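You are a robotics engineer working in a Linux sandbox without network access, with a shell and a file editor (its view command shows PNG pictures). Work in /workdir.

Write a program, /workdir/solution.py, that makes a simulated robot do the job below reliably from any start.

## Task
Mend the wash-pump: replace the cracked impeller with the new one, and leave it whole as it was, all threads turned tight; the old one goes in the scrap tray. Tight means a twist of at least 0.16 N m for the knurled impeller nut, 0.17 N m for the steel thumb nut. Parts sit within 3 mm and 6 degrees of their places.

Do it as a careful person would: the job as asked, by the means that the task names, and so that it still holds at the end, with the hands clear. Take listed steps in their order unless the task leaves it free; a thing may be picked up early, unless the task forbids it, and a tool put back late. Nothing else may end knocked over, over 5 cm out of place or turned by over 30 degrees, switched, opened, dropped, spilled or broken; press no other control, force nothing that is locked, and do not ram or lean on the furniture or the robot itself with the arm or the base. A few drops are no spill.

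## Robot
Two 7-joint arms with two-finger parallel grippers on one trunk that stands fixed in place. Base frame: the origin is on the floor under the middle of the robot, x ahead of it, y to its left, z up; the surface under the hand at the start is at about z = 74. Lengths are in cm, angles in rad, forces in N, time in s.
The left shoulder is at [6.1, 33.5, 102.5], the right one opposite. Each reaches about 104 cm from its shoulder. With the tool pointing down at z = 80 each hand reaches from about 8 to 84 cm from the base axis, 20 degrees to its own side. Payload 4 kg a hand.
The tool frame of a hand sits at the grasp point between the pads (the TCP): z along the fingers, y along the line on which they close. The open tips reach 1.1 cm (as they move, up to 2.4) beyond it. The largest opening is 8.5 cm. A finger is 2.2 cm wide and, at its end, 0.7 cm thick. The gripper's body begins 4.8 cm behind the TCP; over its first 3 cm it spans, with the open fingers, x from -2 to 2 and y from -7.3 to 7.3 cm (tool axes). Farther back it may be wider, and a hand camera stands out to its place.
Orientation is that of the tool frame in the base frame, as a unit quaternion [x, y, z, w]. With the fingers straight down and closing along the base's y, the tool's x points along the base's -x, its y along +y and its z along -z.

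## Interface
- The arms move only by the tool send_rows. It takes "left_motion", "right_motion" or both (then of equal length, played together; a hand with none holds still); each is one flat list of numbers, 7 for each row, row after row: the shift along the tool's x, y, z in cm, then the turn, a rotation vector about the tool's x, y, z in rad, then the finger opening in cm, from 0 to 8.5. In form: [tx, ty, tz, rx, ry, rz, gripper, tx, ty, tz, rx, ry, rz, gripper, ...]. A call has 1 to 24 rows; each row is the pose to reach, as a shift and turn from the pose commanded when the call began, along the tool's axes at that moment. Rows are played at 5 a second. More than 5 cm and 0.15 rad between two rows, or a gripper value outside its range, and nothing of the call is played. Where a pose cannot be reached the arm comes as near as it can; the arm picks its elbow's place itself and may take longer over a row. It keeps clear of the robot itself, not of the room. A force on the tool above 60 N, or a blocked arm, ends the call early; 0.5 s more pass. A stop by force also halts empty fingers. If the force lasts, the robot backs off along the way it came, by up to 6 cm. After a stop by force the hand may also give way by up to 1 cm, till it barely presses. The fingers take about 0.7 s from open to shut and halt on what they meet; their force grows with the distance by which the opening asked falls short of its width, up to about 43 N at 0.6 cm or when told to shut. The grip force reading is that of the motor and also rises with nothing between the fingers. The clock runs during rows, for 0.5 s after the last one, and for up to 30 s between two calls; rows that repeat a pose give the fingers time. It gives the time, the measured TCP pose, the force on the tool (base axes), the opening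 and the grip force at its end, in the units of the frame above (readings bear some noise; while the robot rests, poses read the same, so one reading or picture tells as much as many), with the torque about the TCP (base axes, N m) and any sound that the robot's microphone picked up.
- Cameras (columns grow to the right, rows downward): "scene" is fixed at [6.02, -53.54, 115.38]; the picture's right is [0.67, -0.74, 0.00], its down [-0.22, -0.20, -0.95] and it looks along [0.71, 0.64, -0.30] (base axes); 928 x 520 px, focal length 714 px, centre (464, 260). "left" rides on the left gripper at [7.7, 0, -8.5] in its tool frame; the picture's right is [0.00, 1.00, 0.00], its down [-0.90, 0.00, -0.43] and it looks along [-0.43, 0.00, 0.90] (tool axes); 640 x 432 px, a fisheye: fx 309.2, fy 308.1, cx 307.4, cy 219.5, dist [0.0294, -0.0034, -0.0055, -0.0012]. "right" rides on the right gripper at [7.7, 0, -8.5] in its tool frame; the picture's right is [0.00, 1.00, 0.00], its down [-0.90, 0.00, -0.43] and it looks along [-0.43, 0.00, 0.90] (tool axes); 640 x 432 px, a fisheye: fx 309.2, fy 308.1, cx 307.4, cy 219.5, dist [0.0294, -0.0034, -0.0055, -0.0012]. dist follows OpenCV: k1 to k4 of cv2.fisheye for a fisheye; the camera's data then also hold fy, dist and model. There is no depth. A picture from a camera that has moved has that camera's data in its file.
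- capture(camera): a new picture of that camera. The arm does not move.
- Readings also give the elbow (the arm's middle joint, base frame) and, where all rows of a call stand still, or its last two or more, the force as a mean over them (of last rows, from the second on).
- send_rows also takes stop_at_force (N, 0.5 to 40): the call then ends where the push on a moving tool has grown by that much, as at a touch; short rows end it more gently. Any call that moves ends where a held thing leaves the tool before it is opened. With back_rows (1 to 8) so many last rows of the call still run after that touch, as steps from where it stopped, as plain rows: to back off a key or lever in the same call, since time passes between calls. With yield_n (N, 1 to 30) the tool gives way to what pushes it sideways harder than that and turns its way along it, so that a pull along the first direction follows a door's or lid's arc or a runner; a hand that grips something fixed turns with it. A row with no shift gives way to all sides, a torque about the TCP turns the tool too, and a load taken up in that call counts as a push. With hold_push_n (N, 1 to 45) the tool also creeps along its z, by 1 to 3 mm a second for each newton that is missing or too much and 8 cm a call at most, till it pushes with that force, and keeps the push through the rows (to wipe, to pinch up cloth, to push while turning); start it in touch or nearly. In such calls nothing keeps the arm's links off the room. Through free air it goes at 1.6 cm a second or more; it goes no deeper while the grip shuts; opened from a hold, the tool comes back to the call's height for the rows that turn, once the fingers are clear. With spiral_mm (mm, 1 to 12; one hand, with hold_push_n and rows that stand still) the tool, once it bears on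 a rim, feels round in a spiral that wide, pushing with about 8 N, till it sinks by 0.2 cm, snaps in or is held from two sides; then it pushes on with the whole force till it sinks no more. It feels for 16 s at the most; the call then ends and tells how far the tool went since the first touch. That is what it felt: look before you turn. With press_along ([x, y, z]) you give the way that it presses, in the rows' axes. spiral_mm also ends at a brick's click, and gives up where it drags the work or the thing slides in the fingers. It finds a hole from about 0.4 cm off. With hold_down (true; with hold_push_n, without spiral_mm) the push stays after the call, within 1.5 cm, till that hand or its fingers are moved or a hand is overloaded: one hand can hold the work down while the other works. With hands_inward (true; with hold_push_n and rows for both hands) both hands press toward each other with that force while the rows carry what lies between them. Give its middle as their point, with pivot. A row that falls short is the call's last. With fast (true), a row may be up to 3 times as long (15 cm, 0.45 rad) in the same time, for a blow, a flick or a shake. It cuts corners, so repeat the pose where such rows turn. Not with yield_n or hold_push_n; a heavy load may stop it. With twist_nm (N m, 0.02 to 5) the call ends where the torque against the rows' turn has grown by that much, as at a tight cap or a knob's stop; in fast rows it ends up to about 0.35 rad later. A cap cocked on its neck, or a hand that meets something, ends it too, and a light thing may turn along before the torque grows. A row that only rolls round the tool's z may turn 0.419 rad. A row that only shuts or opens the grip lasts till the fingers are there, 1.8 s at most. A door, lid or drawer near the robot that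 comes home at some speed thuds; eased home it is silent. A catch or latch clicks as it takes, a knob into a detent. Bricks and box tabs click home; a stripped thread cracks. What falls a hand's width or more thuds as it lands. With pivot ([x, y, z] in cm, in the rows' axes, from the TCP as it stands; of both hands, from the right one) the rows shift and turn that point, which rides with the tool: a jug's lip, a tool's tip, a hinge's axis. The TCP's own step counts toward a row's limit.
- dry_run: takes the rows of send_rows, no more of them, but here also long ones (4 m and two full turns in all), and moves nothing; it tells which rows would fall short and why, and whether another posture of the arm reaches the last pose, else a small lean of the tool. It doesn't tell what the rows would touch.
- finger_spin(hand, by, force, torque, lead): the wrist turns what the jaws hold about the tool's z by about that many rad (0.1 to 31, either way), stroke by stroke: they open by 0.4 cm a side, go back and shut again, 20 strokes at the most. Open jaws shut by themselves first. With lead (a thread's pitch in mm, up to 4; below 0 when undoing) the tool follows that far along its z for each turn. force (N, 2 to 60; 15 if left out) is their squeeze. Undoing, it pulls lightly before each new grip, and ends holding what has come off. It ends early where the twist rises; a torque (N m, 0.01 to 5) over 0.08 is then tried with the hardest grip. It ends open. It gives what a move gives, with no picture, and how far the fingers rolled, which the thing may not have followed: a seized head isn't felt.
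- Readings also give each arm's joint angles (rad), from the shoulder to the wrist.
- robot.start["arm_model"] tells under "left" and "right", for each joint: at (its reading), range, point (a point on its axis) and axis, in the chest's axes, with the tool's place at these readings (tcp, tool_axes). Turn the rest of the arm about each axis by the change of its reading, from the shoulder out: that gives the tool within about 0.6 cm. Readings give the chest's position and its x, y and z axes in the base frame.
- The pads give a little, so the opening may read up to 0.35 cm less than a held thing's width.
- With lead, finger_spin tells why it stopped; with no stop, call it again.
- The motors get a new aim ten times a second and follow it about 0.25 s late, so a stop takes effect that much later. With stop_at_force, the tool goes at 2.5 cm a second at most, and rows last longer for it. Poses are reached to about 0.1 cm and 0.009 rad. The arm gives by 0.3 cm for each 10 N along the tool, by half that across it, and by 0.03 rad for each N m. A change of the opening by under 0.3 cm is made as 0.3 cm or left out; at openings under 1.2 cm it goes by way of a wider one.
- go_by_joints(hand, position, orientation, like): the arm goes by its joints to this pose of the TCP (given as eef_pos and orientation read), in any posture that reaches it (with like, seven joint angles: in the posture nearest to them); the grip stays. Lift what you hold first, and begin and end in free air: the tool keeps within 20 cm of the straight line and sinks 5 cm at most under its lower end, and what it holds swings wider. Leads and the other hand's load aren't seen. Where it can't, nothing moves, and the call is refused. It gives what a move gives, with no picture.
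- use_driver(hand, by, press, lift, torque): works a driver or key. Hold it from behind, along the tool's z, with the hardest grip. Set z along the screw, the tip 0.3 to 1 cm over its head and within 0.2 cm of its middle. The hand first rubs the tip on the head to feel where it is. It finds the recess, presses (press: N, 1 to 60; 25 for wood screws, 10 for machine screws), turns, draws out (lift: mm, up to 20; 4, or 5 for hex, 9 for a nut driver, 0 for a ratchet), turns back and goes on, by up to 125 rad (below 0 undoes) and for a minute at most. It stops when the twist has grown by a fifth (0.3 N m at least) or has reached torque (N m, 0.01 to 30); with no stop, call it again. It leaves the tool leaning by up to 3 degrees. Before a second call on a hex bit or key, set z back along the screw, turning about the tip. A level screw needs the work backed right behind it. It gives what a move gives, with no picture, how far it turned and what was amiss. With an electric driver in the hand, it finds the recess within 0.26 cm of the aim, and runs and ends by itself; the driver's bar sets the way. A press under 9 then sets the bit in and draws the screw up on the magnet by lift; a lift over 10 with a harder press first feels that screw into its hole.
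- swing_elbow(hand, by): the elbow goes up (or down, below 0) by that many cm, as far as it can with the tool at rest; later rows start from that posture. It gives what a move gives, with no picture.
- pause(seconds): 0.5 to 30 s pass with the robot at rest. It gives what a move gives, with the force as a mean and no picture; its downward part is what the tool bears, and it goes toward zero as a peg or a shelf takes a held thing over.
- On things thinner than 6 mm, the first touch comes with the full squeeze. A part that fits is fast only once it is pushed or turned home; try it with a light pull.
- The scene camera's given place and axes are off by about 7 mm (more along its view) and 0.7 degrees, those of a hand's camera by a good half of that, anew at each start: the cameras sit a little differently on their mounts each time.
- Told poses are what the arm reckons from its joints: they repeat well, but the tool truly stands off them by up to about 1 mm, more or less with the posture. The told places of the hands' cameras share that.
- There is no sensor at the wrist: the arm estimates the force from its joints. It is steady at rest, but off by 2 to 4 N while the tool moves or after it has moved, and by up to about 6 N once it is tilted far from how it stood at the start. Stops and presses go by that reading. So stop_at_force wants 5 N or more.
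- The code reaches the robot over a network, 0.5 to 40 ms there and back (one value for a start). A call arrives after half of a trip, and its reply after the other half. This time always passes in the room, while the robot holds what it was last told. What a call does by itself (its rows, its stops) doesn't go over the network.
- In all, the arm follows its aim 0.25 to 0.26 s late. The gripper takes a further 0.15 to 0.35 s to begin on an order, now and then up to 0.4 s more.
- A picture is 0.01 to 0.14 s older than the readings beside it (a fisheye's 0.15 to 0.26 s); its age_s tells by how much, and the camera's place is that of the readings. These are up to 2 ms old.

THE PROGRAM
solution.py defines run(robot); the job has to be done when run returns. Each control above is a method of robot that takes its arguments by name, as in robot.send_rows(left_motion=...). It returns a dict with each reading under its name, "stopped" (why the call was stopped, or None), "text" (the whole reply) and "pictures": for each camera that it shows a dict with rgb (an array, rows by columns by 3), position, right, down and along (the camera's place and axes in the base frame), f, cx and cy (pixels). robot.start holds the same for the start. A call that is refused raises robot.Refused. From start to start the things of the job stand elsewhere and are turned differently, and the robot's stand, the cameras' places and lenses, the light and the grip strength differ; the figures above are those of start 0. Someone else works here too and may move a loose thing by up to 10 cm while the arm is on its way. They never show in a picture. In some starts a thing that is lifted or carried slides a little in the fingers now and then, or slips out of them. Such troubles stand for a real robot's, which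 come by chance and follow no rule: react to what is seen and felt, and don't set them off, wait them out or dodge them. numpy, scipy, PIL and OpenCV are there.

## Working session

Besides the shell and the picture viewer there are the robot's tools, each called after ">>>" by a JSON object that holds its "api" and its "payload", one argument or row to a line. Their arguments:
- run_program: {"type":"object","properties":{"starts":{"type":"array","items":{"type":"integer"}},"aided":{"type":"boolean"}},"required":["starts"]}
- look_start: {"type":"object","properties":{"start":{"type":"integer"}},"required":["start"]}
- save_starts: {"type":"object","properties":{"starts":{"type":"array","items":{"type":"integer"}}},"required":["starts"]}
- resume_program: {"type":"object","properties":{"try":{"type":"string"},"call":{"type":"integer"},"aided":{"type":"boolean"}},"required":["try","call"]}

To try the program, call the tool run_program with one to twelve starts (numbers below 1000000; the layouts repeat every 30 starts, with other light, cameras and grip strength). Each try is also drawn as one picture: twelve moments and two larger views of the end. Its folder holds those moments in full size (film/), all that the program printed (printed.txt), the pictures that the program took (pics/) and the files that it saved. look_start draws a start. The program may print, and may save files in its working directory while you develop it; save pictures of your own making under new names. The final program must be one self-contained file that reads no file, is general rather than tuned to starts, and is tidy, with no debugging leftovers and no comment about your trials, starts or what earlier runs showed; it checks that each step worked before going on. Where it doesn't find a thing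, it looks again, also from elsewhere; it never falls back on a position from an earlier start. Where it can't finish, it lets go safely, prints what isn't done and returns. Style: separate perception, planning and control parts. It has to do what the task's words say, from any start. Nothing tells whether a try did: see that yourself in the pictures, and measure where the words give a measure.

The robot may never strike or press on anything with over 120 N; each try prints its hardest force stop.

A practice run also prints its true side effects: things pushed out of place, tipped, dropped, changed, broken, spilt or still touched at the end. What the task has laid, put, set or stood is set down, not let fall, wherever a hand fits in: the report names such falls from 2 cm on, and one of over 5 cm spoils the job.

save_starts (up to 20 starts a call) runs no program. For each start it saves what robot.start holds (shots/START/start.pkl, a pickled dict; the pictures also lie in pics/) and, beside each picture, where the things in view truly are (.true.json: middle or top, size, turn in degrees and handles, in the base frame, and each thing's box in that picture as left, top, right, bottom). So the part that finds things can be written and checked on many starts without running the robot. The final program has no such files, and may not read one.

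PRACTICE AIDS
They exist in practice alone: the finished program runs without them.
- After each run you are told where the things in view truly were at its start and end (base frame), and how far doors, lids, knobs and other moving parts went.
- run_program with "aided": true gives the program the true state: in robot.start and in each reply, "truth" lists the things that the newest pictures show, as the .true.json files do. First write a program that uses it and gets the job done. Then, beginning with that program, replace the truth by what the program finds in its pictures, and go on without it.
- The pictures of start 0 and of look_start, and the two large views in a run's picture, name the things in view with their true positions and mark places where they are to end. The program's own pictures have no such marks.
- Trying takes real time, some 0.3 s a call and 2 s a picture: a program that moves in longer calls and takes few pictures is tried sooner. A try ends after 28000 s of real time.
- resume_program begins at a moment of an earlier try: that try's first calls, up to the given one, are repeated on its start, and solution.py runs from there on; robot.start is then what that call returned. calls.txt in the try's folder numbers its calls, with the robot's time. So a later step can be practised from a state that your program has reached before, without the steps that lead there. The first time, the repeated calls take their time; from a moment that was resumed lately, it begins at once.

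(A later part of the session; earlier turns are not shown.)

View /workdir/my/a.png

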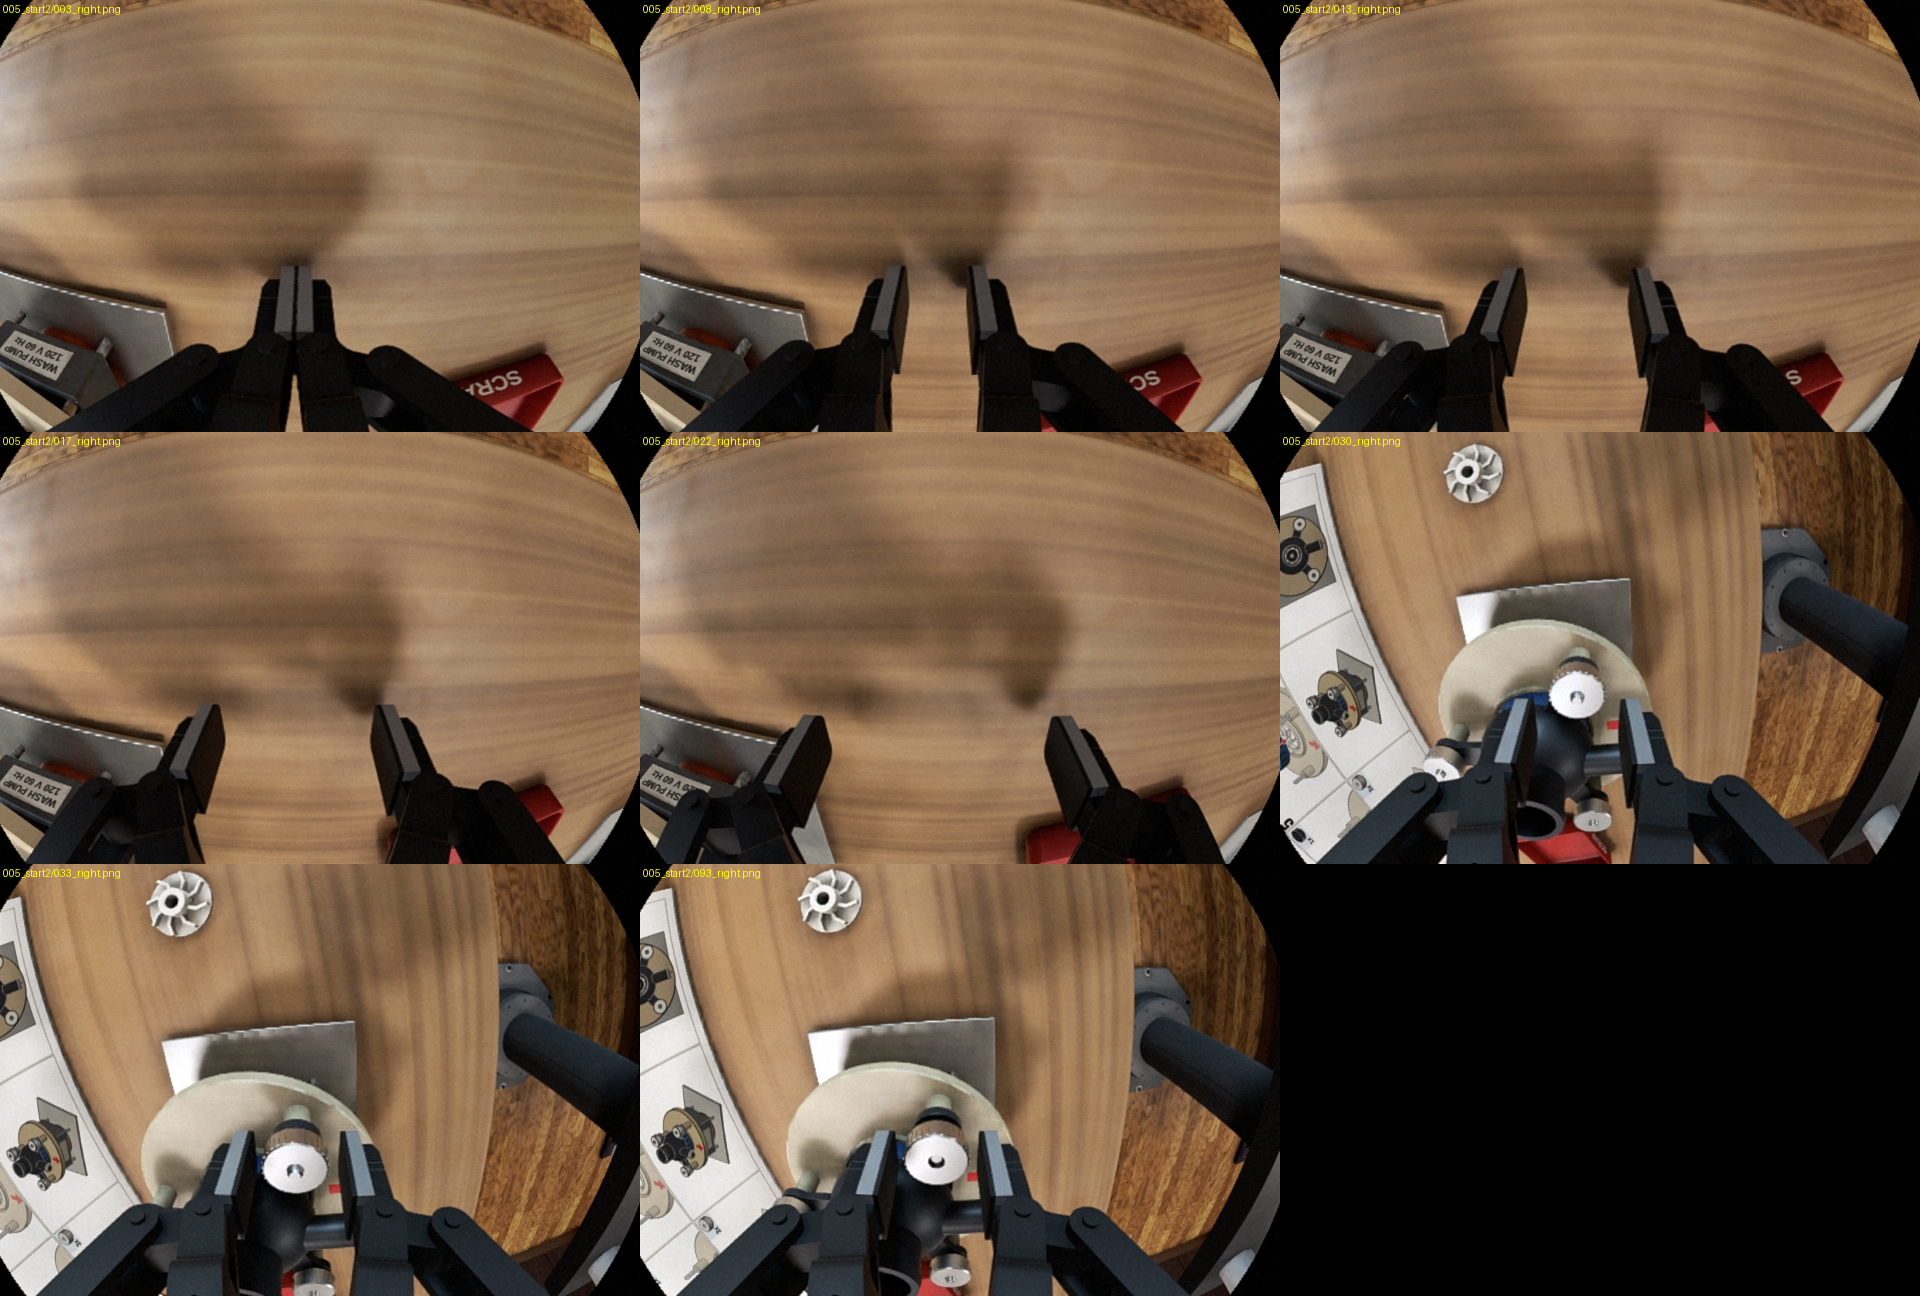

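```bash
cd /workdir; cat > dev/base.py <<'EOF'
import math, os, json, pickle, time
import numpy as np
import cv2
from scipy.spatial.transform import Rotation as Rot

def Rz(a): return Rot.from_rotvec([0,0,a]).as_matrix()
def Ry(a): return Rot.from_rotvec([0,a,0]).as_matrix()
def Rx(a): return Rot.from_rotvec([a,0,0]).as_matrix()
DOWN=np.diag([-1.,1.,-1.])
def down(yaw=0.,pitch=0.): return Rz(yaw)@Ry(pitch)@DOWN
def tip(o): return 1.05+math.sqrt(5.72**2-(o/2-0.57)**2)-4.38
T0=time.time()
def brief(r):
    return ' | '.join(l for l in r['text'].split('\n') if not l.startswith(('left','chest','right','t:')))
def truth(r,name): return [t for t in r['truth'] if t['name']==name]
SH={'wash pump motor':'motor','steel thumb nut':'tn','knurled impeller nut':'knut','diffuser ring':'ring','pump cover':'cover'}
def tr(r,*names):
    return ' '.join('%s%s%d/%d'%(SH.get(t['name'],t['name']),t['centre'],t['yaw'],t.get('tilt',0)) for t in r['truth'] if 'centre' in t and any(n in t['name'] for n in names))
class Arm:
    def __init__(s,robot,hand,st):
        s.r=robot; s.h=hand; s.st=st; s.open=min(8.5,st['last'][hand+'_opening'])
        s.cp=s.p; s.cR=s.R; s.yaw=math.atan2(-s.R[0,1],s.R[1,1])
        if s.yaw>0.5: s.yaw-=2*math.pi
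    @property
    def last(s): return s.st['last']
    @property
    def p(s): return np.array(s.last[s.h+'_eef_pos'],float)
    @property
    def R(s): return Rot.from_quat(s.last[s.h+'_orientation']).as_matrix()
    @property
    def F(s): return np.array(s.last[s.h+'_wrist_force'],float)
    def show(s,tag='',*names):
        l=s.last;h=s.h
        print(tag,'t',l['t'],'(%d)'%(time.time()-T0),'p',l[h+'_eef_pos'],'yaw %.3f'%s.yaw,'F',l[h+'_wrist_force'],'M',l[h+'_moment'],'op',l[h+'_opening'],'gf',l[h+'_grip_force'],'q7',l[h+'_joint angles'][6],brief(l)[:150],tr(l,*names),flush=True)
    def after(s,r,dyaw,resync):
        s.st['last']=r
        y=math.atan2(-s.R[0,1],s.R[1,1]); e=s.yaw+dyaw*(0.5 if r['stopped'] else 1)
        s.yaw=y+2*math.pi*round((e-y)/(2*math.pi))
        if resync: s.cp=s.p; s.cR=s.R
    def rows(s,rows,**k):
        r=s.r.send_rows(**{s.h+'_motion':[float(x) for row in rows for x in row]},**k)
        s.open=rows[-1][6]; l=np.array(rows[-1],float)
        s.cp=s.cp+s.cR@l[:3]; s.cR=s.cR@Rot.from_rotvec(l[3:6]).as_matrix()
        s.after(r,-l[5],bool(r['stopped']) or 'hold_push_n' in k or 'yield_n' in k)
        return r
    def call(s,name,**k):
        r=getattr(s.r,name)(**k); s.after(r,0,name!='pause'); return r
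    def move(s,p=None,yaw=None,o=None,lean=None,step=4.0,**k):
        p=s.cp.copy() if p is None else np.array(p,float); o=s.open if o is None else o
        y0=math.atan2(-s.cR[0,1],s.cR[1,1]); y0+=2*math.pi*round((s.yaw-y0)/2/math.pi)
        yaw=y0 if yaw is None else yaw
        l0=Rot.from_matrix(s.cR@down(y0).T).as_rotvec(); l1=np.zeros(3) if lean is None else np.array(lean,float)
        p0=s.cp.copy()
        n=max(1,math.ceil(np.linalg.norm(p-p0)/step),math.ceil((abs(yaw-y0)+np.linalg.norm(l1-l0))/0.14))
        poses=[(p0+(p-p0)*i/n, Rot.from_rotvec(l0+(l1-l0)*i/n).as_matrix()@down(y0+(yaw-y0)*i/n)) for i in range(1,n+1)]
        for j in range(0,n,20):
            r=s.rows([list(s.cR.T@(q-s.cp))+list(Rot.from_matrix(s.cR.T@R).as_rotvec())+[o] for q,R in poses[j:j+20]],**k)
            if r['stopped']: break
        return r
    def fine(s,p,n=2):
        for _ in range(n):
            e=np.array(p)-s.p
            if np.linalg.norm(e)<0.04: break
            s.rows([list(s.cR.T@e)+[0,0,0,s.open]])
    def grip(s,o):
        return s.rows([[0,0,0,0,0,0,o]])
    def up(s,d,**k):
        n=max(1,math.ceil(abs(d)/k.pop('step',2.0)))
        return s.rows([list(s.cR.T@[0,0,d*i/n])+[0,0,0,s.open] for i in range(1,n+1)],**k)
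    def pic(s):
        r=s.r.capture(camera=s.h); return r
    def roll(s,a,o,dz=0,**k):
        n=math.ceil(abs(a)/0.418)
        rows=[[0,0,0,0,0,0,o]] if o!=s.open else []
        if dz: rows.append([0,0,dz,0,0,0,o])
        return s.rows(rows+[[0,0,dz,0,0,a*i/n,o] for i in range(1,n+1)],**k)
EOF
cat > dev/e4.py <<'EOF'
def cen(r,name,i=0): return np.array(truth(r,name)[i]['centre'])
def unscrew(A,n,z,w,name,sign=-1,N=8,S=5.4):
    y0=-5.3 if sign<0 else 0.1
    A.move([n[0],n[1],96],y0,w+0.9); A.move([n[0],n[1],z+2]); A.fine([n[0],n[1],z+2]); A.pic()
    A.move([n[0],n[1],z],stop_at_force=10); A.show('at',name,'motor')
    for k in range(N):
        A.roll(sign*S,w-0.55); A.show('spin',name,'motor')
        if k==N-1: break
        A.roll(-sign*S,w+0.9,-0.085)
    A.up(0.5,stop_at_force=8); A.show('pull',name,'motor')
    A.up(1.5,stop_at_force=8); A.show('pull',name,'motor'); A.pic()
    A.up(96-A.cp[2])
def park(A,xy,z,yaw,o):
    A.move([xy[0],xy[1],A.cp[2]],yaw); A.move([xy[0],xy[1],z+1]); A.move([xy[0],xy[1],z-0.5],stop_at_force=6,step=0.2); A.show('down')
    A.grip(o); A.up(4); r=A.pic(); print(tr(r,'')); A.up(96-A.cp[2],step=4)
def run(robot):
    st={'last':robot.start}
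    A=Arm(robot,'right',st)
    m=truth(robot.start,'wash pump motor')[0]
    if m['tilt']>1: return carry(A,robot)
    c=cen(robot.start,'diffuser ring'); py=math.radians(m['yaw'])
    A.move([c[0],c[1],98],0); r=A.pic()
    for i in range(3):
        a=py+math.pi/2+i*2*math.pi/3
        n=min((np.array(t['centre']) for t in truth(A.pic(),'steel thumb nut')),key=lambda q:np.linalg.norm(q[:2]-c[:2]-5.8*np.array([math.cos(a),math.sin(a)])))
        unscrew(A,n,86.75,2.45,'thumb')
        park(A,[c[0]-4+5*i,c[1]+14],76.55,-math.pi/2,3.5)
        A.move([c[0],c[1],98],0)
    yw=(py+math.pi/2+0.3)%math.pi-math.pi-0.3
    A.move([c[0],c[1],94],yw,5); A.pic(); A.move([c[0],c[1],89.3],stop_at_force=10); A.pic(); A.grip(2.5); A.show('cover')
    A.up(3,stop_at_force=15); A.show('lift',''); A.pic(); A.up(5); A.pic()
    park(A,[c[0]+2,c[1]+26],79.7,yw,5)
    for yy in (0,-1.57,-3.14):
        A.move([c[0],c[1],93],yy,8.5); r=A.pic()
    print(r['truth'])
    A.move([c[0],c[1],93],yw-math.pi/2,7.2); A.move([c[0],c[1],84.0],stop_at_force=10); A.pic(); A.grip(5.5); A.show('ring')
    A.up(3,stop_at_force=15); A.show('lift',''); A.pic(); A.up(9); A.pic()
    park(A,[c[0]+8,c[1]-15],76.4,yw-math.pi/2,7.2)
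    for yy in (-3.14,-1.57,0):
        A.move([c[0],c[1],89],yy,8.5); r=A.pic()
    print(r['truth'])
def carry(A,robot):
    r=robot.start
    nuts=np.array([t['centre'] for t in truth(r,'steel thumb nut')])
    nz=np.cross(nuts[1]-nuts[0],nuts[2]-nuts[0]); nz/=np.linalg.norm(nz); nz*=np.sign(nz[2]); c=nuts.mean(0)
    lean=np.cross([0,0,1],nz)
    A.move(c+[-6,0,14],0); A.pic()
    A.move(c+nz*9,0,5,lean); A.show('over',''); A.pic()
    A.move(c+nz*4.3,0,5,lean,stop_at_force=10); A.show('at'); A.pic()
    A.grip(0); A.call('pause',seconds=0.5); A.show('grip','')
    A.move(A.cp+[0,0,1.0],0,lean=lean,step=0.3); A.call('pause',seconds=0.5); A.show('lift','motor','new')
    A.move(A.cp+[0,0,1.0],0,step=0.3); A.call('pause',seconds=0.5); A.show('level','motor','new'); A.pic()
    A.move([58,c[1]+12,A.cp[2]],0,step=1.5); A.show('moved','motor','new'); A.pic()
    A.move([58,c[1]+12,88.5],0,step=0.2,stop_at_force=9); A.show('down','motor','new')
    A.grip(5); A.show('open','motor','new'); A.up(6); A.pic()
    A.move(c+[-6,0,8],0,8.5); r=A.pic(); print(tr(r,''))
    if truth(r,'new impeller'):
        n=cen(r,'new impeller'); A.move([n[0],n[1],93]); A.pic()
EOF
cat dev/base.py dev/e4.py > solution.py
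```

```text
(no output)
```

>>> {"api": "run_program", "payload": {
  "starts": [1,0,8,18,27,22],
  "aided": true
}}

```text
start 1: the program crashed; ended at 238 s after 70 calls; force stops 0; side effects: none; picture: runs/006_start1/film.png
truly, at the start (base frame, cm): wash pump motor middle [60.1, -15.5, 80.0], turned -83.0 degrees; new impeller middle [60.4, -30.4, 74.9], turned -86.0 degrees; diffuser ring middle [60.1, -15.5, 82.6], turned -83.0 degrees; pump cover middle [60.4, -15.5, 86.2], turned -83.0 degrees; steel thumb nut middle [65.9, -14.8, 84.9], turned -83.0 degrees; steel thumb nut middle [56.7, -10.8, 84.9], turned -83.0 degrees; steel thumb nut middle [57.8, -20.8, 84.9], turned -83.0 degrees; scrap top [80.1, 12.3, 74.4], turned -73.0 degrees
truly, at the end (base frame, cm): wash pump motor middle [60.2, -15.5, 80.0], turned -83.0 degrees; new impeller middle [60.4, -30.4, 74.9], turned -86.0 degrees; diffuser ring middle [60.1, -15.5, 82.6], turned -83.0 degrees; pump cover middle [60.4, -15.6, 86.2], turned -83.0 degrees; steel thumb nut middle [56.1, -1.5, 74.7], turned 114.0 degrees; steel thumb nut middle [61.2, -1.6, 74.7], turned 113.0 degrees; steel thumb nut middle [57.8, -20.8, 84.9], turned -83.0 degrees; scrap top [80.1, 12.3, 74.4], turned -73.0 degrees; scrap tray middle [80.1, 12.3, 75.4], turned -73.0 degrees; wash pump leaflet middle [89.8, -26.4, 87.3], turned -101.0 degrees; white mailer tuck flap middle [96.3, 22.0, 74.1], turned to -0.0 degrees (shut 90.0, open 0.0); white mailer left lid wing middle [102.8, 13.4, 74.1], turned to 0.0 degrees (shut 90.0, open 0.0)
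truly, parts that move: white mailer tuck flap turns from 90 (shut) to 0 (open) degrees: -0 at the start, -0 to -0 on the way, -0 at the end; white mailer left lid wing turns from 90 (shut) to 0 (open) degrees: 0 at the start, 0 to 0 on the way, 0 at the end
0 tn[57.8, -20.8, 84.9]-83/0
spin t 213.7 (490) p [56.54, -10.83, 87.36] yaw 0.104 F [-6.3, 0.1, 2.3] M [-0.11, 0.13, 0.01] op 2.4 gf 17.9 q7 2.173  motor[60.2, -15.5, 80.0]-83/0 tn[56.1, -1.5, 74.7]114/0 tn[56.7, -10.8, 85.5]-101/0 tn[57.8, -20.8, 84.9]-83/0
spin t 225.4 (513) p [56.72, -10.82, 87.44] yaw 0.102 F [-2.5, 1.6, 2.5] M [0.08, -0.05, -0.02] op 2.48 gf 25.3 q7 2.231  motor[60.2, -15.5, 80.0]-83/0 tn[56.1, -1.5, 74.7]114/0 tn[56.7, -10.9, 85.5]-151/0 tn[57.8, -20.8, 84.9]-83/0
pull t 226.1 (515) p [56.7, -10.83, 87.83] yaw 0.098 F [0.3, -0.9, -1.9] M [0.18, 0.12, -0.02] op 2.48 gf 24.9 q7 2.227  motor[60.2, -15.5, 80.0]-83/0 tn[56.1, -1.5, 74.7]114/0 tn[56.7, -10.9, 85.8]-151/0 tn[57.8, -20.8, 84.9]-83/0
pull t 227.3 (517) p [56.81, -10.82, 89.43] yaw 0.098 F [0.5, 0.1, -0.4] M [-0.15, 0.13, 0.09] op 2.48 gf 24.9 q7 2.243  motor[60.2, -15.5, 80.0]-83/0 tn[56.1, -1.5, 74.7]114/0 tn[56.8, -10.9, 87.5]-151/0 tn[57.8, -20.8, 84.9]-83/0
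down t 235.5 (529) p [61.16, -1.57, 76.65] yaw -1.574 F [-1.0, 0.0, 0.7] M [-0.03, 0.03, 0.11] op 2.48 gf 24.5 q7 0.677 stopped in row 8 (right hand): the force on the tool changed by as much as was asked; the commanded pose now lies on the row's line, as far along as t 
Traceback (most recent call last):
  File "solution.py", line 103, in run
    park(A,[c[0]-4+5*i,c[1]+14],76.55,-math.pi/2,3.5)
    ~~~~^^^^^^^^^^^^^^^^^^^^^^^^^^^^^^^^^^^^^^^^^^^^^
  File "solution.py", line 91, in park
    A.grip(o); A.up(4); r=A.pic(); print(tr(r,'')); A.up(96-A.cp[2],step=4)
                                         ~~^^^^^^
  File "solution.py", line 18, in tr
    return ' '.join('%s%s%d/%d'%(SH.get(t['name'],t['name']),t['centre'],t['yaw'],t.get('tilt',0)) for t in r['truth'] if 'centre' in t and any(n in t['name'] for n in names))
           ~~~~~~~~^^^^^^^^^^^^^^^^^^^^^^^^^^^^^^^^^^^^^^^^^^^^^^^^^^^^^^^^^^^^^^^^^^^^^^^^^^^^^^^^^^^^^^^^^^^^^^^^^^^^^^^^^^^^^^^^^^^^^^^^^^^^^^^^^^^^^^^^^^^^^^^^^^^^^^^^^^^^
  File "solution.py", line 18, in <genexpr>
    return ' '.join('%s%s%d/%d'%(SH.get(t['name'],t['name']),t['centre'],t['yaw'],t.get('tilt',0)) for t in r['truth'] if 'centre' in t and any(n in t['name'] for n in names))
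                                                                         ~^^^^^^^
KeyError: 'yaw'

start 0: the program ran to its end; ended at 25 s after 23 calls; force stops 0; side effects: none; picture: runs/006_start0/film.png
truly, at the start (base frame, cm): wash pump motor middle [69.9, -7.0, 80.8], turned -147.0 degrees; new impeller middle [64.1, -7.9, 74.9], turned -107.0 degrees; diffuser ring middle [70.1, -6.8, 83.4], turned -147.0 degrees; pump cover middle [70.6, -6.7, 87.0], turned -147.0 degrees; steel thumb nut middle [73.5, -11.5, 85.7], turned -147.0 degrees; steel thumb nut middle [73.0, -1.5, 85.1], turned -147.0 degrees; steel thumb nut middle [64.6, -6.9, 86.3], turned -147.0 degrees; scrap top [65.7, 14.5, 74.4], turned -57.0 degrees; scrap tray middle [65.7, 14.5, 75.4], turned -57.0 degrees
truly, at the end (base frame, cm): wash pump motor middle [69.9, -7.0, 80.8], turned -147.0 degrees; new impeller middle [64.1, -7.9, 74.9], turned -107.0 degrees; diffuser ring middle [70.1, -6.8, 83.4], turned -147.0 degrees; pump cover middle [70.6, -6.7, 87.0], turned -147.0 degrees; steel thumb nut middle [73.5, -11.5, 85.7], turned -147.0 degrees; steel thumb nut middle [73.0, -1.5, 85.1], turned -147.0 degrees; steel thumb nut middle [64.6, -6.9, 86.3], turned -147.0 degrees; scrap top [65.7, 14.5, 74.4], turned -57.0 degrees; scrap tray middle [65.7, 14.5, 75.4], turned -57.0 degrees; wash pump leaflet middle [93.5, 7.8, 87.3], turned -95.0 degrees
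over t 3.4 (4) p [67.64, -6.35, 97.11] yaw 0.001 F [0.0, -0.6, 0.6] M [0.09, 0.04, -0.08] op 5.05 gf 0.1 q7 2.705  motor[69.9, -7.0, 80.8]-147/7 new impeller[64.1, -7.9, 74.9]-107/0 ring[70.1, -6.8, 83.4]-147/7 cover[70.6, -6.7, 87.0]-147/7 tn[73.5, -11.5, 85.7]-147/7 tn[73.0, -1.5, 85.1]-147/7 tn[64.6, -6.9, 86.3]-147/7 scrap tray[65.7, 14.5, 75.4]-57/0 wash pump leaflet[93.5, 7.8, 87.3]-95/0
at t 5.8 (7) p [67.5, -6.51, 92.49] yaw 0.001 F [-1.1, -0.1, 0.6] M [0.16, -0.03, -0.03] op 5.05 gf 0.0 q7 2.557  
grip t 8.2 (10) p [67.49, -6.51, 92.38] yaw 0.001 F [-1.6, -1.0, 0.2] M [0.28, -0.11, -0.02] op 0.0 gf 34.4 q7 2.557  motor[69.9, -7.0, 80.8]-147/7 new impeller[64.1, -7.9, 74.9]-107/0 ring[70.1, -6.8, 83.4]-147/7 cover[70.6, -6.7, 87.0]-147/7 tn[73.5, -11.5, 85.7]-147/7 tn[73.0, -1.5, 85.1]-147/7 tn[64.6, -6.9, 86.3]-147/7 scrap tray[65.7, 14.5, 75.4]-57/0 wash pump leaflet[93.5, 7.8, 87.3]-95/0
lift t 10.6 (13) p [67.42, -6.54, 93.4] yaw 0.001 F [-1.3, -0.7, 0.2] M [0.11, -0.06, -0.01] op 0.0 gf 34.9 q7 2.567  motor[69.9, -7.0, 80.8]-147/7 new impeller[64.1, -7.9, 74.9]-107/0
level t 13.0 (16) p [67.39, -6.58, 94.36] yaw 0.003 F [-1.0, -1.0, -0.2] M [0.14, -0.04, 0.08] op 0.0 gf 34.7 q7 2.457  motor[69.9, -7.0, 80.8]-147/7 new impeller[64.1, -7.9, 74.9]-107/0
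moved t 16.1 (20) p [54.54, 5.16, 94.15] yaw 0.003 F [-0.5, -0.6, -0.5] M [0.18, -0.03, 0.02] op 0.0 gf 35.0 q7 2.082  motor[69.9, -7.0, 80.8]-147/7 new impeller[64.1, -7.9, 74.9]-107/0
down t 20.3 (26) p [54.77, 5.21, 90.61] yaw 0.003 F [0.5, -0.5, 0.3] M [0.06, 0.15, 0.06] op 0.0 gf 34.4 q7 2.061  motor[69.9, -7.0, 80.8]-147/7 new impeller[64.1, -7.9, 74.9]-107/0
open t 21.8 (27) p [54.77, 5.21, 90.62] yaw 0.003 F [0.5, -0.5, 0.3] M [0.06, 0.14, 0.05] op 4.97 gf 0.0 q7 2.061  motor[69.9, -7.0, 80.8]-147/7 new impeller[64.1, -7.9, 74.9]-107/0
motor[69.9, -7.0, 80.8]-147/7 new impeller[64.1, -7.9, 74.9]-107/0 ring[70.1, -6.8, 83.4]-147/7 cover[70.6, -6.7, 87.0]-147/7 tn[73.5, -11.5, 85.7]-147/7 tn[73.0, -1.5, 85.1]-147/7 tn[64.6, -6.9, 86.3]-147/7 scrap tray[65.7, 14.5, 75.4]-57/0 wash pump leaflet[93.5, 7.8, 87.3]-95/0

start 8: the program ran to its end; ended at 28 s after 23 calls; force stops 0; side effects: none; picture: runs/006_start8/film.png
truly, at the start (base frame, cm): wash pump motor middle [67.1, -29.1, 80.8], turned -88.0 degrees; new impeller middle [63.4, -35.8, 76.1], turned -55.0 degrees; diffuser ring middle [67.1, -28.8, 83.4], turned -88.0 degrees; pump cover middle [67.3, -28.4, 86.9], turned -88.0 degrees; knurled impeller nut middle [67.1, -28.5, 85.9], turned -88.0 degrees; steel thumb nut middle [72.9, -28.3, 85.6], turned -88.0 degrees; steel thumb nut middle [64.0, -23.7, 85.1], turned -88.0 degrees; steel thumb nut middle [64.3, -33.6, 86.2], turned -88.0 degrees; scrap top [70.4, -3.3, 74.4], turned 141.0 degrees; scrap tray middle [70.4, -3.3, 75.4], turned 141.0 degrees
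truly, at the end (base frame, cm): wash pump motor middle [56.9, -16.7, 80.8], turned -87.0 degrees; new impeller middle [52.8, -22.9, 76.0], turned -54.0 degrees; diffuser ring middle [57.2, -16.6, 83.4], turned -87.0 degrees; pump cover middle [57.9, -16.5, 86.9], turned -87.0 degrees; steel thumb nut middle [63.2, -16.3, 85.0], turned -87.0 degrees; steel thumb nut middle [54.3, -11.7, 85.9], turned -87.0 degrees; steel thumb nut middle [54.8, -21.7, 86.1], turned -87.0 degrees; scrap top [70.4, -3.3, 74.4], turned 141.0 degrees; scrap tray middle [70.4, -3.3, 75.4], turned 141.0 degrees; wash pump leaflet middle [96.3, -27.1, 87.3], turned -88.0 degrees
over t 4.2 (4) p [67.11, -27.61, 94.56] yaw -0.002 F [-0.6, 2.2, 0.1] M [-0.25, -0.05, -0.08] op 5.05 gf 0.1 q7 -3.012  motor[67.1, -29.1, 80.8]-88/7 new impeller[63.4, -35.8, 76.1]-55/93 ring[67.1, -28.8, 83.4]-88/7 cover[67.3, -28.4, 86.9]-88/7 knut[67.1, -28.5, 85.9]-88/7 tn[72.9, -28.3, 85.6]-88/7 tn[64.0, -23.7, 85.1]-88/7 tn[64.3, -33.6, 86.2]-88/7 wash pump leaflet[96.3, -27.1, 87.3]-88/0 scrap tray[70.4, -3.3, 75.4]141/0
at t 7.4 (8) p [67.15, -28.1, 89.95] yaw -0.002 F [0.2, -1.7, 1.6] M [0.26, 0.2, 0.13] op 5.05 gf 0.1 q7 -2.99  
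grip t 10.4 (28) p [67.13, -28.08, 89.95] yaw -0.004 F [-0.1, -1.3, 1.4] M [0.24, 0.05, 0.07] op 3.6 gf 38.2 q7 -2.993  motor[67.1, -29.1, 80.8]-88/7 new impeller[63.4, -35.7, 76.1]-55/93 ring[67.1, -28.8, 83.4]-88/7 cover[67.3, -28.4, 86.9]-88/7 knut[67.0, -28.5, 85.9]-88/7 tn[72.8, -28.4, 85.6]-88/7 tn[64.0, -23.6, 85.1]-88/7 tn[64.3, -33.6, 86.2]-88/7 scrap tray[70.4, -3.3, 75.4]141/0 wash pump leaflet[96.3, -27.1, 87.3]-88/0
lift t 12.7 (46) p [67.09, -28.19, 89.96] yaw -0.004 F [-0.4, -2.3, -16.4] M [0.39, 0.27, -0.05] op 3.6 gf 38.5 q7 -2.99  motor[67.0, -29.2, 80.8]-88/7 new impeller[63.3, -35.8, 76.1]-55/93
level t 15.1 (64) p [66.94, -28.2, 90.06] yaw -0.004 F [0.4, -2.1, -18.8] M [0.2, 0.36, 0.09] op 3.6 gf 39.0 q7 -2.937  motor[66.1, -28.5, 80.8]-86/6 new impeller[62.1, -34.8, 76.0]-52/96
moved t 18.5 (92) p [58.0, -16.53, 91.75] yaw -0.002 F [1.1, -2.1, -24.4] M [0.43, 0.05, 0.06] op 3.6 gf 38.0 q7 -3.011  motor[57.8, -16.5, 82.4]-86/1 new impeller[54.3, -22.7, 77.0]-56/91
down t 21.8 (119) p [58.03, -16.56, 90.19] yaw -0.004 F [-0.5, -1.5, -18.9] M [-0.19, 0.1, 0.03] op 3.6 gf 38.2 q7 -3.009 stopped in row 13 (right hand): the force on the tool changed by as much as was asked; the commanded pose now lies on the row's line, as far along as  motor[57.1, -16.9, 80.8]-85/6 new impeller[53.4, -23.3, 76.0]-51/96
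open t 24.2 (132) p [57.97, -16.66, 89.86] yaw -0.006 F [1.0, 0.4, 2.0] M [-0.02, 0.25, 0.05] op 4.99 gf 0.1 q7 -2.997  motor[57.1, -16.9, 80.8]-85/7 new impeller[53.2, -23.2, 76.0]-52/96
motor[57.0, -16.8, 80.8]-86/7 new impeller[52.9, -23.0, 76.0]-53/96 ring[57.3, -16.7, 83.4]-86/7 cover[57.9, -16.6, 86.9]-86/7 knut[57.6, -16.6, 85.9]-86/7 tn[63.3, -16.3, 85.0]-86/7 tn[54.4, -11.8, 85.9]-86/7 tn[55.0, -21.8, 86.1]-86/7 scrap tray[70.4, -3.3, 75.4]141/0 wash pump leaflet[96.3, -27.1, 87.3]-88/0

start 18: the program ran to its end; ended at 27 s after 23 calls; force stops 0; side effects: none; picture: runs/006_start18/film.png
truly, at the start (base frame, cm): wash pump motor middle [66.6, -28.1, 80.9], turned -62.0 degrees; diffuser ring middle [66.5, -27.8, 83.5], turned -62.0 degrees; pump cover middle [66.5, -27.3, 87.0], turned -62.0 degrees; steel thumb nut middle [71.5, -24.8, 85.7], turned -62.0 degrees; steel thumb nut middle [61.4, -24.5, 85.1], turned -62.0 degrees; steel thumb nut middle [66.1, -33.3, 86.4], turned -62.0 degrees; scrap top [67.2, -1.6, 74.4], turned 106.0 degrees; scrap tray middle [67.2, -1.6, 75.4], turned 106.0 degrees
truly, at the end (base frame, cm): wash pump motor middle [58.2, -15.6, 80.0], turned -67.0 degrees; new impeller middle [64.0, -26.7, 74.9], turned -94.0 degrees; diffuser ring middle [58.2, -15.6, 82.6], turned -67.0 degrees; pump cover middle [58.4, -15.5, 86.2], turned -67.0 degrees; knurled impeller nut middle [58.2, -15.6, 85.1], turned -67.0 degrees; steel thumb nut middle [63.5, -13.3, 84.9], turned -67.0 degrees; steel thumb nut middle [53.5, -12.2, 84.9], turned -67.0 degrees; steel thumb nut middle [57.5, -21.4, 84.9], turned -67.0 degrees; scrap top [67.2, -1.6, 74.4], turned 106.0 degrees; wash pump leaflet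 middle [93.2, -21.9, 87.3], turned -80.0 degrees; scrap tray middle [67.2, -1.6, 75.4], turned 106.0 degrees
over t 3.6 (4) p [65.87, -26.38, 94.64] yaw -0.005 F [-1.2, -0.6, -0.4] M [-0.21, -0.15, 0.07] op 5.04 gf 0.1 q7 -3.063  motor[66.6, -28.1, 80.9]-62/8 ring[66.5, -27.8, 83.5]-62/8 cover[66.5, -27.3, 87.0]-62/8 knut[66.3, -27.5, 86.0]-62/8 tn[71.5, -24.8, 85.7]-62/8 tn[61.4, -24.5, 85.1]-62/8 tn[66.1, -33.3, 86.4]-62/8 wash pump leaflet[93.2, -21.9, 87.3]-80/0 scrap tray[67.2, -1.6, 75.4]106/0
at t 6.1 (7) p [66.07, -27.0, 89.98] yaw -0.005 F [-0.3, -1.5, -0.6] M [0.0, -0.05, 0.01] op 5.04 gf 0.1 q7 -3.009  
grip t 8.7 (20) p [66.04, -27.02, 89.97] yaw -0.005 F [0.0, -2.7, 0.0] M [-0.01, -0.03, -0.04] op 3.43 gf 43.3 q7 -3.009  motor[66.6, -28.1, 80.9]-62/8 ring[66.5, -27.8, 83.5]-62/8 cover[66.5, -27.3, 87.0]-62/8 knut[66.3, -27.5, 86.0]-62/8 tn[71.5, -24.8, 85.7]-62/8 tn[61.4, -24.5, 85.1]-62/8 tn[66.1, -33.3, 86.4]-62/8 wash pump leaflet[93.2, -21.9, 87.3]-80/0 scrap tray[67.2, -1.6, 75.4]106/0
lift t 11.1 (34) p [66.09, -26.96, 90.07] yaw -0.003 F [0.8, -0.3, -20.2] M [0.08, 0.09, -0.03] op 3.37 gf 42.9 q7 -3.007  motor[66.6, -28.0, 80.9]-66/7
level t 13.4 (51) p [65.98, -27.04, 90.6] yaw -0.002 F [0.0, 0.1, -22.9] M [-0.32, 0.11, -0.2] op 3.37 gf 42.1 q7 -2.958  motor[65.9, -27.1, 81.3]-66/0
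moved t 16.9 (75) p [58.03, -15.54, 91.96] yaw -0.002 F [1.7, -1.2, -25.4] M [0.0, 0.39, -0.13] op 3.37 gf 43.5 q7 -3.037  motor[58.2, -15.6, 82.7]-66/1
down t 21.1 (105) p [58.16, -15.63, 89.27] yaw -0.002 F [1.7, -3.0, -17.9] M [0.17, -0.02, -0.09] op 3.37 gf 43.0 q7 -3.014 stopped in row 18 (right hand): the force on the tool changed by as much as was asked; the commanded pose now lies on the row's line, as far along as  motor[58.2, -15.6, 80.0]-67/0
open t 23.6 (113) p [58.1, -15.7, 88.82] yaw -0.002 F [-0.8, -0.9, 0.1] M [-0.1, -0.25, 0.0] op 5.04 gf 0.2 q7 -3.009  motor[58.2, -15.6, 80.0]-67/0
motor[58.2, -15.6, 80.0]-67/0 new impeller[64.0, -26.7, 74.9]-94/0 ring[58.2, -15.6, 82.6]-67/0 cover[58.4, -15.5, 86.2]-67/0 tn[63.5, -13.3, 84.9]-67/0 tn[53.5, -12.2, 84.9]-67/0 tn[57.5, -21.4, 84.9]-67/0 scrap tray[67.2, -1.6, 75.4]106/0 wash pump leaflet[93.2, -21.9, 87.3]-80/0

start 27: the program ran to its end; ended at 24 s after 21 calls; force stops 0; side effects: none; picture: runs/006_start27/film.png
truly, at the start (base frame, cm): wash pump motor middle [68.2, -6.7, 81.1], turned -98.0 degrees; diffuser ring middle [68.3, -6.3, 83.7], turned -98.0 degrees; pump cover middle [68.6, -5.7, 87.2], turned -98.0 degrees; knurled impeller nut middle [68.3, -5.8, 86.2], turned -98.0 degrees; steel thumb nut middle [74.1, -6.7, 86.0], turned -98.0 degrees; steel thumb nut middle [66.1, -0.6, 85.1], turned -98.0 degrees; steel thumb nut middle [64.8, -10.4, 86.8], turned -98.0 degrees; scrap top [62.3, 11.6, 74.4], turned 29.0 degrees; scrap tray middle [62.3, 11.6, 75.4], turned 29.0 degrees
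truly, at the end (base frame, cm): wash pump motor middle [68.4, -6.4, 81.1], turned -99.0 degrees; diffuser ring middle [68.4, -6.0, 83.7], turned -99.0 degrees; pump cover middle [68.8, -5.4, 87.2], turned -99.0 degrees; steel thumb nut middle [74.2, -6.5, 85.9], turned -99.0 degrees; steel thumb nut middle [66.4, -0.2, 85.1], turned -99.0 degrees; steel thumb nut middle [64.8, -10.0, 86.7], turned -99.0 degrees; scrap top [62.3, 11.6, 74.4], turned 29.0 degrees; scrap tray middle [62.3, 11.6, 75.4], turned 29.0 degrees; wash pump leaflet middle [89.7, 8.2, 87.3], turned -93.0 degrees
over t 3.8 (4) p [67.11, -4.72, 95.85] yaw -0.001 F [-0.3, -0.4, 0.5] M [0.05, -0.09, 0.04] op 5.05 gf 0.1 q7 2.677  motor[68.2, -6.7, 81.1]-98/10 ring[68.3, -6.3, 83.7]-98/10 cover[68.6, -5.7, 87.2]-98/10 knut[68.3, -5.8, 86.2]-98/10 tn[74.1, -6.7, 86.0]-98/10 tn[66.1, -0.6, 85.1]-98/10 tn[64.8, -10.4, 86.8]-98/10 scrap tray[62.3, 11.6, 75.4]29/0 wash pump leaflet[89.7, 8.2, 87.3]-93/0
at t 6.2 (7) p [67.11, -5.4, 91.24] yaw -0.003 F [0.8, 0.0, 1.2] M [-0.04, 0.23, 0.17] op 5.05 gf 0.1 q7 2.478  
grip t 9.1 (22) p [66.99, -5.49, 91.27] yaw -0.003 F [-4.1, -2.3, 3.7] M [-0.11, 0.37, -0.14] op 2.88 gf 37.2 q7 2.482  motor[68.4, -6.9, 81.1]-98/9 ring[68.6, -6.5, 83.7]-98/9 cover[69.1, -6.1, 87.3]-98/9 knut[68.8, -6.2, 86.3]-98/9 tn[74.5, -7.0, 85.8]-98/9 tn[66.5, -0.9, 85.4]-98/9 tn[65.2, -10.8, 86.8]-98/9 scrap tray[62.3, 11.6, 75.4]29/0 wash pump leaflet[89.7, 8.2, 87.3]-93/0
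lift t 11.4 (36) p [67.0, -5.33, 92.31] yaw 0.003 F [-2.4, -0.2, 0.8] M [0.12, -0.02, 0.05] op 0.0 gf 30.5 q7 2.506  motor[68.8, -6.9, 81.2]-100/8
level t 13.0 (46) p [66.95, -5.33, 92.26] yaw 0.003 F [-0.5, 1.4, 0.4] M [0.05, 0.42, 0.05] op 0.0 gf 30.7 q7 2.496  motor[68.8, -6.9, 81.2]-100/8
moved t 15.5 (52) p [57.99, 6.06, 92.27] yaw 0.000 F [-0.3, 0.7, 0.7] M [-0.04, -0.12, -0.19] op 0.0 gf 31.2 q7 2.149  motor[68.4, -6.4, 81.1]-99/9
down t 19.9 (58) p [57.98, 6.08, 88.43] yaw 0.000 F [0.3, 0.9, 0.3] M [-0.15, -0.1, 0.07] op 0.0 gf 30.4 q7 2.108  motor[68.4, -6.4, 81.1]-99/9
open t 21.2 (59) p [57.99, 6.08, 88.46] yaw -0.002 F [-0.7, 0.9, -0.6] M [-0.16, 0.09, 0.0] op 5.0 gf 0.0 q7 2.107  motor[68.4, -6.4, 81.1]-99/9
motor[68.4, -6.4, 81.1]-99/9 ring[68.4, -6.0, 83.7]-99/9 cover[68.8, -5.4, 87.2]-99/9 knut[68.5, -5.5, 86.2]-99/9 tn[74.2, -6.5, 85.9]-99/9 tn[66.4, -0.2, 85.1]-99/9 tn[64.8, -10.0, 86.7]-99/9 scrap tray[62.3, 11.6, 75.4]29/0 wash pump leaflet[89.7, 8.2, 87.3]-93/0

start 22: the program ran to its end; ended at 26 s after 23 calls; force stops 0; side effects: none; picture: runs/006_start22/film.png
truly, at the start (base frame, cm): wash pump motor middle [64.7, -24.3, 80.3], turned -124.0 degrees; new impeller middle [61.3, -32.8, 74.9], turned -93.0 degrees; diffuser ring middle [64.8, -24.2, 82.9], turned -124.0 degrees; pump cover middle [65.1, -24.2, 86.5], turned -124.0 degrees; steel thumb nut middle [69.7, -27.3, 85.2], turned -124.0 degrees; steel thumb nut middle [65.2, -18.3, 85.0], turned -124.0 degrees; steel thumb nut middle [59.7, -26.7, 85.5], turned -124.0 degrees; scrap top [69.2, 2.6, 74.4], turned -32.0 degrees; scrap tray middle [69.2, 2.6, 75.4], turned -32.0 degrees
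truly, at the end (base frame, cm): wash pump motor middle [57.5, -12.1, 80.0], turned -113.0 degrees; new impeller middle [61.2, -30.8, 74.9], turned -83.0 degrees; diffuser ring middle [57.5, -12.2, 82.6], turned -113.0 degrees; pump cover middle [57.7, -12.3, 86.2], turned -113.0 degrees; steel thumb nut middle [62.9, -14.4, 84.9], turned -113.0 degrees; steel thumb nut middle [56.7, -6.4, 84.9], turned -113.0 degrees; steel thumb nut middle [52.9, -15.7, 84.9], turned -113.0 degrees; scrap top [69.2, 2.6, 74.4], turned -32.0 degrees; scrap tray middle [69.2, 2.6, 75.4], turned -32.0 degrees; wash pump leaflet middle [96.1, -21.2, 87.3], turned -88.0 degrees
over t 3.6 (4) p [65.07, -23.7, 94.21] yaw -0.001 F [-0.7, -1.0, -0.8] M [0.16, 0.06, -0.11] op 5.05 gf 0.0 q7 2.555  motor[64.7, -24.3, 80.3]-124/3 new impeller[61.3, -32.8, 74.9]-93/1 ring[64.8, -24.2, 82.9]-124/3 cover[65.1, -24.2, 86.5]-124/3 knut[64.9, -24.1, 85.5]-124/3 tn[69.7, -27.3, 85.2]-124/3 tn[65.2, -18.3, 85.0]-124/3 tn[59.7, -26.7, 85.5]-124/3 wash pump leaflet[96.1, -21.2, 87.3]-88/0 scrap tray[69.2, 2.6, 75.4]-32/0
at t 6.0 (7) p [64.94, -23.95, 89.57] yaw -0.001 F [1.8, -0.5, -0.1] M [0.1, 0.35, -0.15] op 5.05 gf 0.1 q7 2.506  
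grip t 9.6 (25) p [64.93, -23.94, 89.59] yaw -0.003 F [1.4, -1.3, 0.3] M [0.05, 0.3, -0.18] op 3.53 gf 41.6 q7 2.505  motor[64.7, -24.3, 80.3]-124/3 new impeller[61.3, -32.8, 74.9]-93/1 ring[64.8, -24.2, 82.9]-124/3 cover[65.1, -24.2, 86.5]-124/3 knut[64.9, -24.1, 85.5]-124/3 tn[69.7, -27.3, 85.2]-124/3 tn[65.2, -18.3, 85.0]-124/3 tn[59.7, -26.7, 85.5]-124/3 scrap tray[69.2, 2.6, 75.4]-32/0 wash pump leaflet[96.1, -21.2, 87.3]-88/0
lift t 11.9 (38) p [64.9, -23.96, 89.6] yaw -0.001 F [2.3, 0.0, -20.1] M [0.0, 0.36, -0.22] op 3.53 gf 40.9 q7 2.508  motor[64.7, -24.3, 80.3]-123/3 new impeller[61.3, -32.8, 74.9]-93/1
level t 14.2 (52) p [64.96, -23.92, 90.34] yaw -0.004 F [2.0, -1.1, -24.7] M [0.07, 0.35, -0.19] op 3.32 gf 34.2 q7 2.505  motor[64.6, -24.0, 80.6]-113/2 new impeller[62.5, -33.0, 74.9]-83/0
moved t 17.6 (75) p [57.91, -11.97, 91.5] yaw -0.000 F [2.3, -0.3, -27.3] M [0.0, 0.37, -0.07] op 3.32 gf 34.7 q7 2.22  motor[57.6, -12.0, 81.8]-113/2 new impeller[61.2, -30.8, 74.9]-83/0
down t 20.5 (95) p [57.9, -12.07, 89.96] yaw -0.000 F [-1.6, -0.9, -21.2] M [0.14, 0.13, -0.05] op 3.32 gf 34.2 q7 2.21 stopped in row 12 (right hand): the force on the tool changed by as much as was asked; the commanded pose now lies on the row's line, as far along as  motor[57.7, -12.1, 80.2]-113/2 new impeller[61.2, -30.8, 74.9]-83/0
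open t 23.0 (102) p [57.88, -12.14, 89.59] yaw 0.000 F [-0.6, -0.2, -2.0] M [0.0, 0.0, -0.16] op 5.05 gf 0.1 q7 2.204  motor[57.5, -12.1, 80.0]-113/0 new impeller[61.2, -30.8, 74.9]-83/0
motor[57.5, -12.1, 80.0]-113/0 new impeller[61.2, -30.8, 74.9]-83/0 ring[57.5, -12.2, 82.6]-113/0 cover[57.7, -12.3, 86.2]-113/0 tn[62.9, -14.4, 84.9]-113/0 tn[56.7, -6.4, 84.9]-113/0 tn[52.9, -15.7, 84.9]-113/0 scrap tray[69.2, 2.6, 75.4]-32/0 wash pump leaflet[96.1, -21.2, 87.3]-88/0
```

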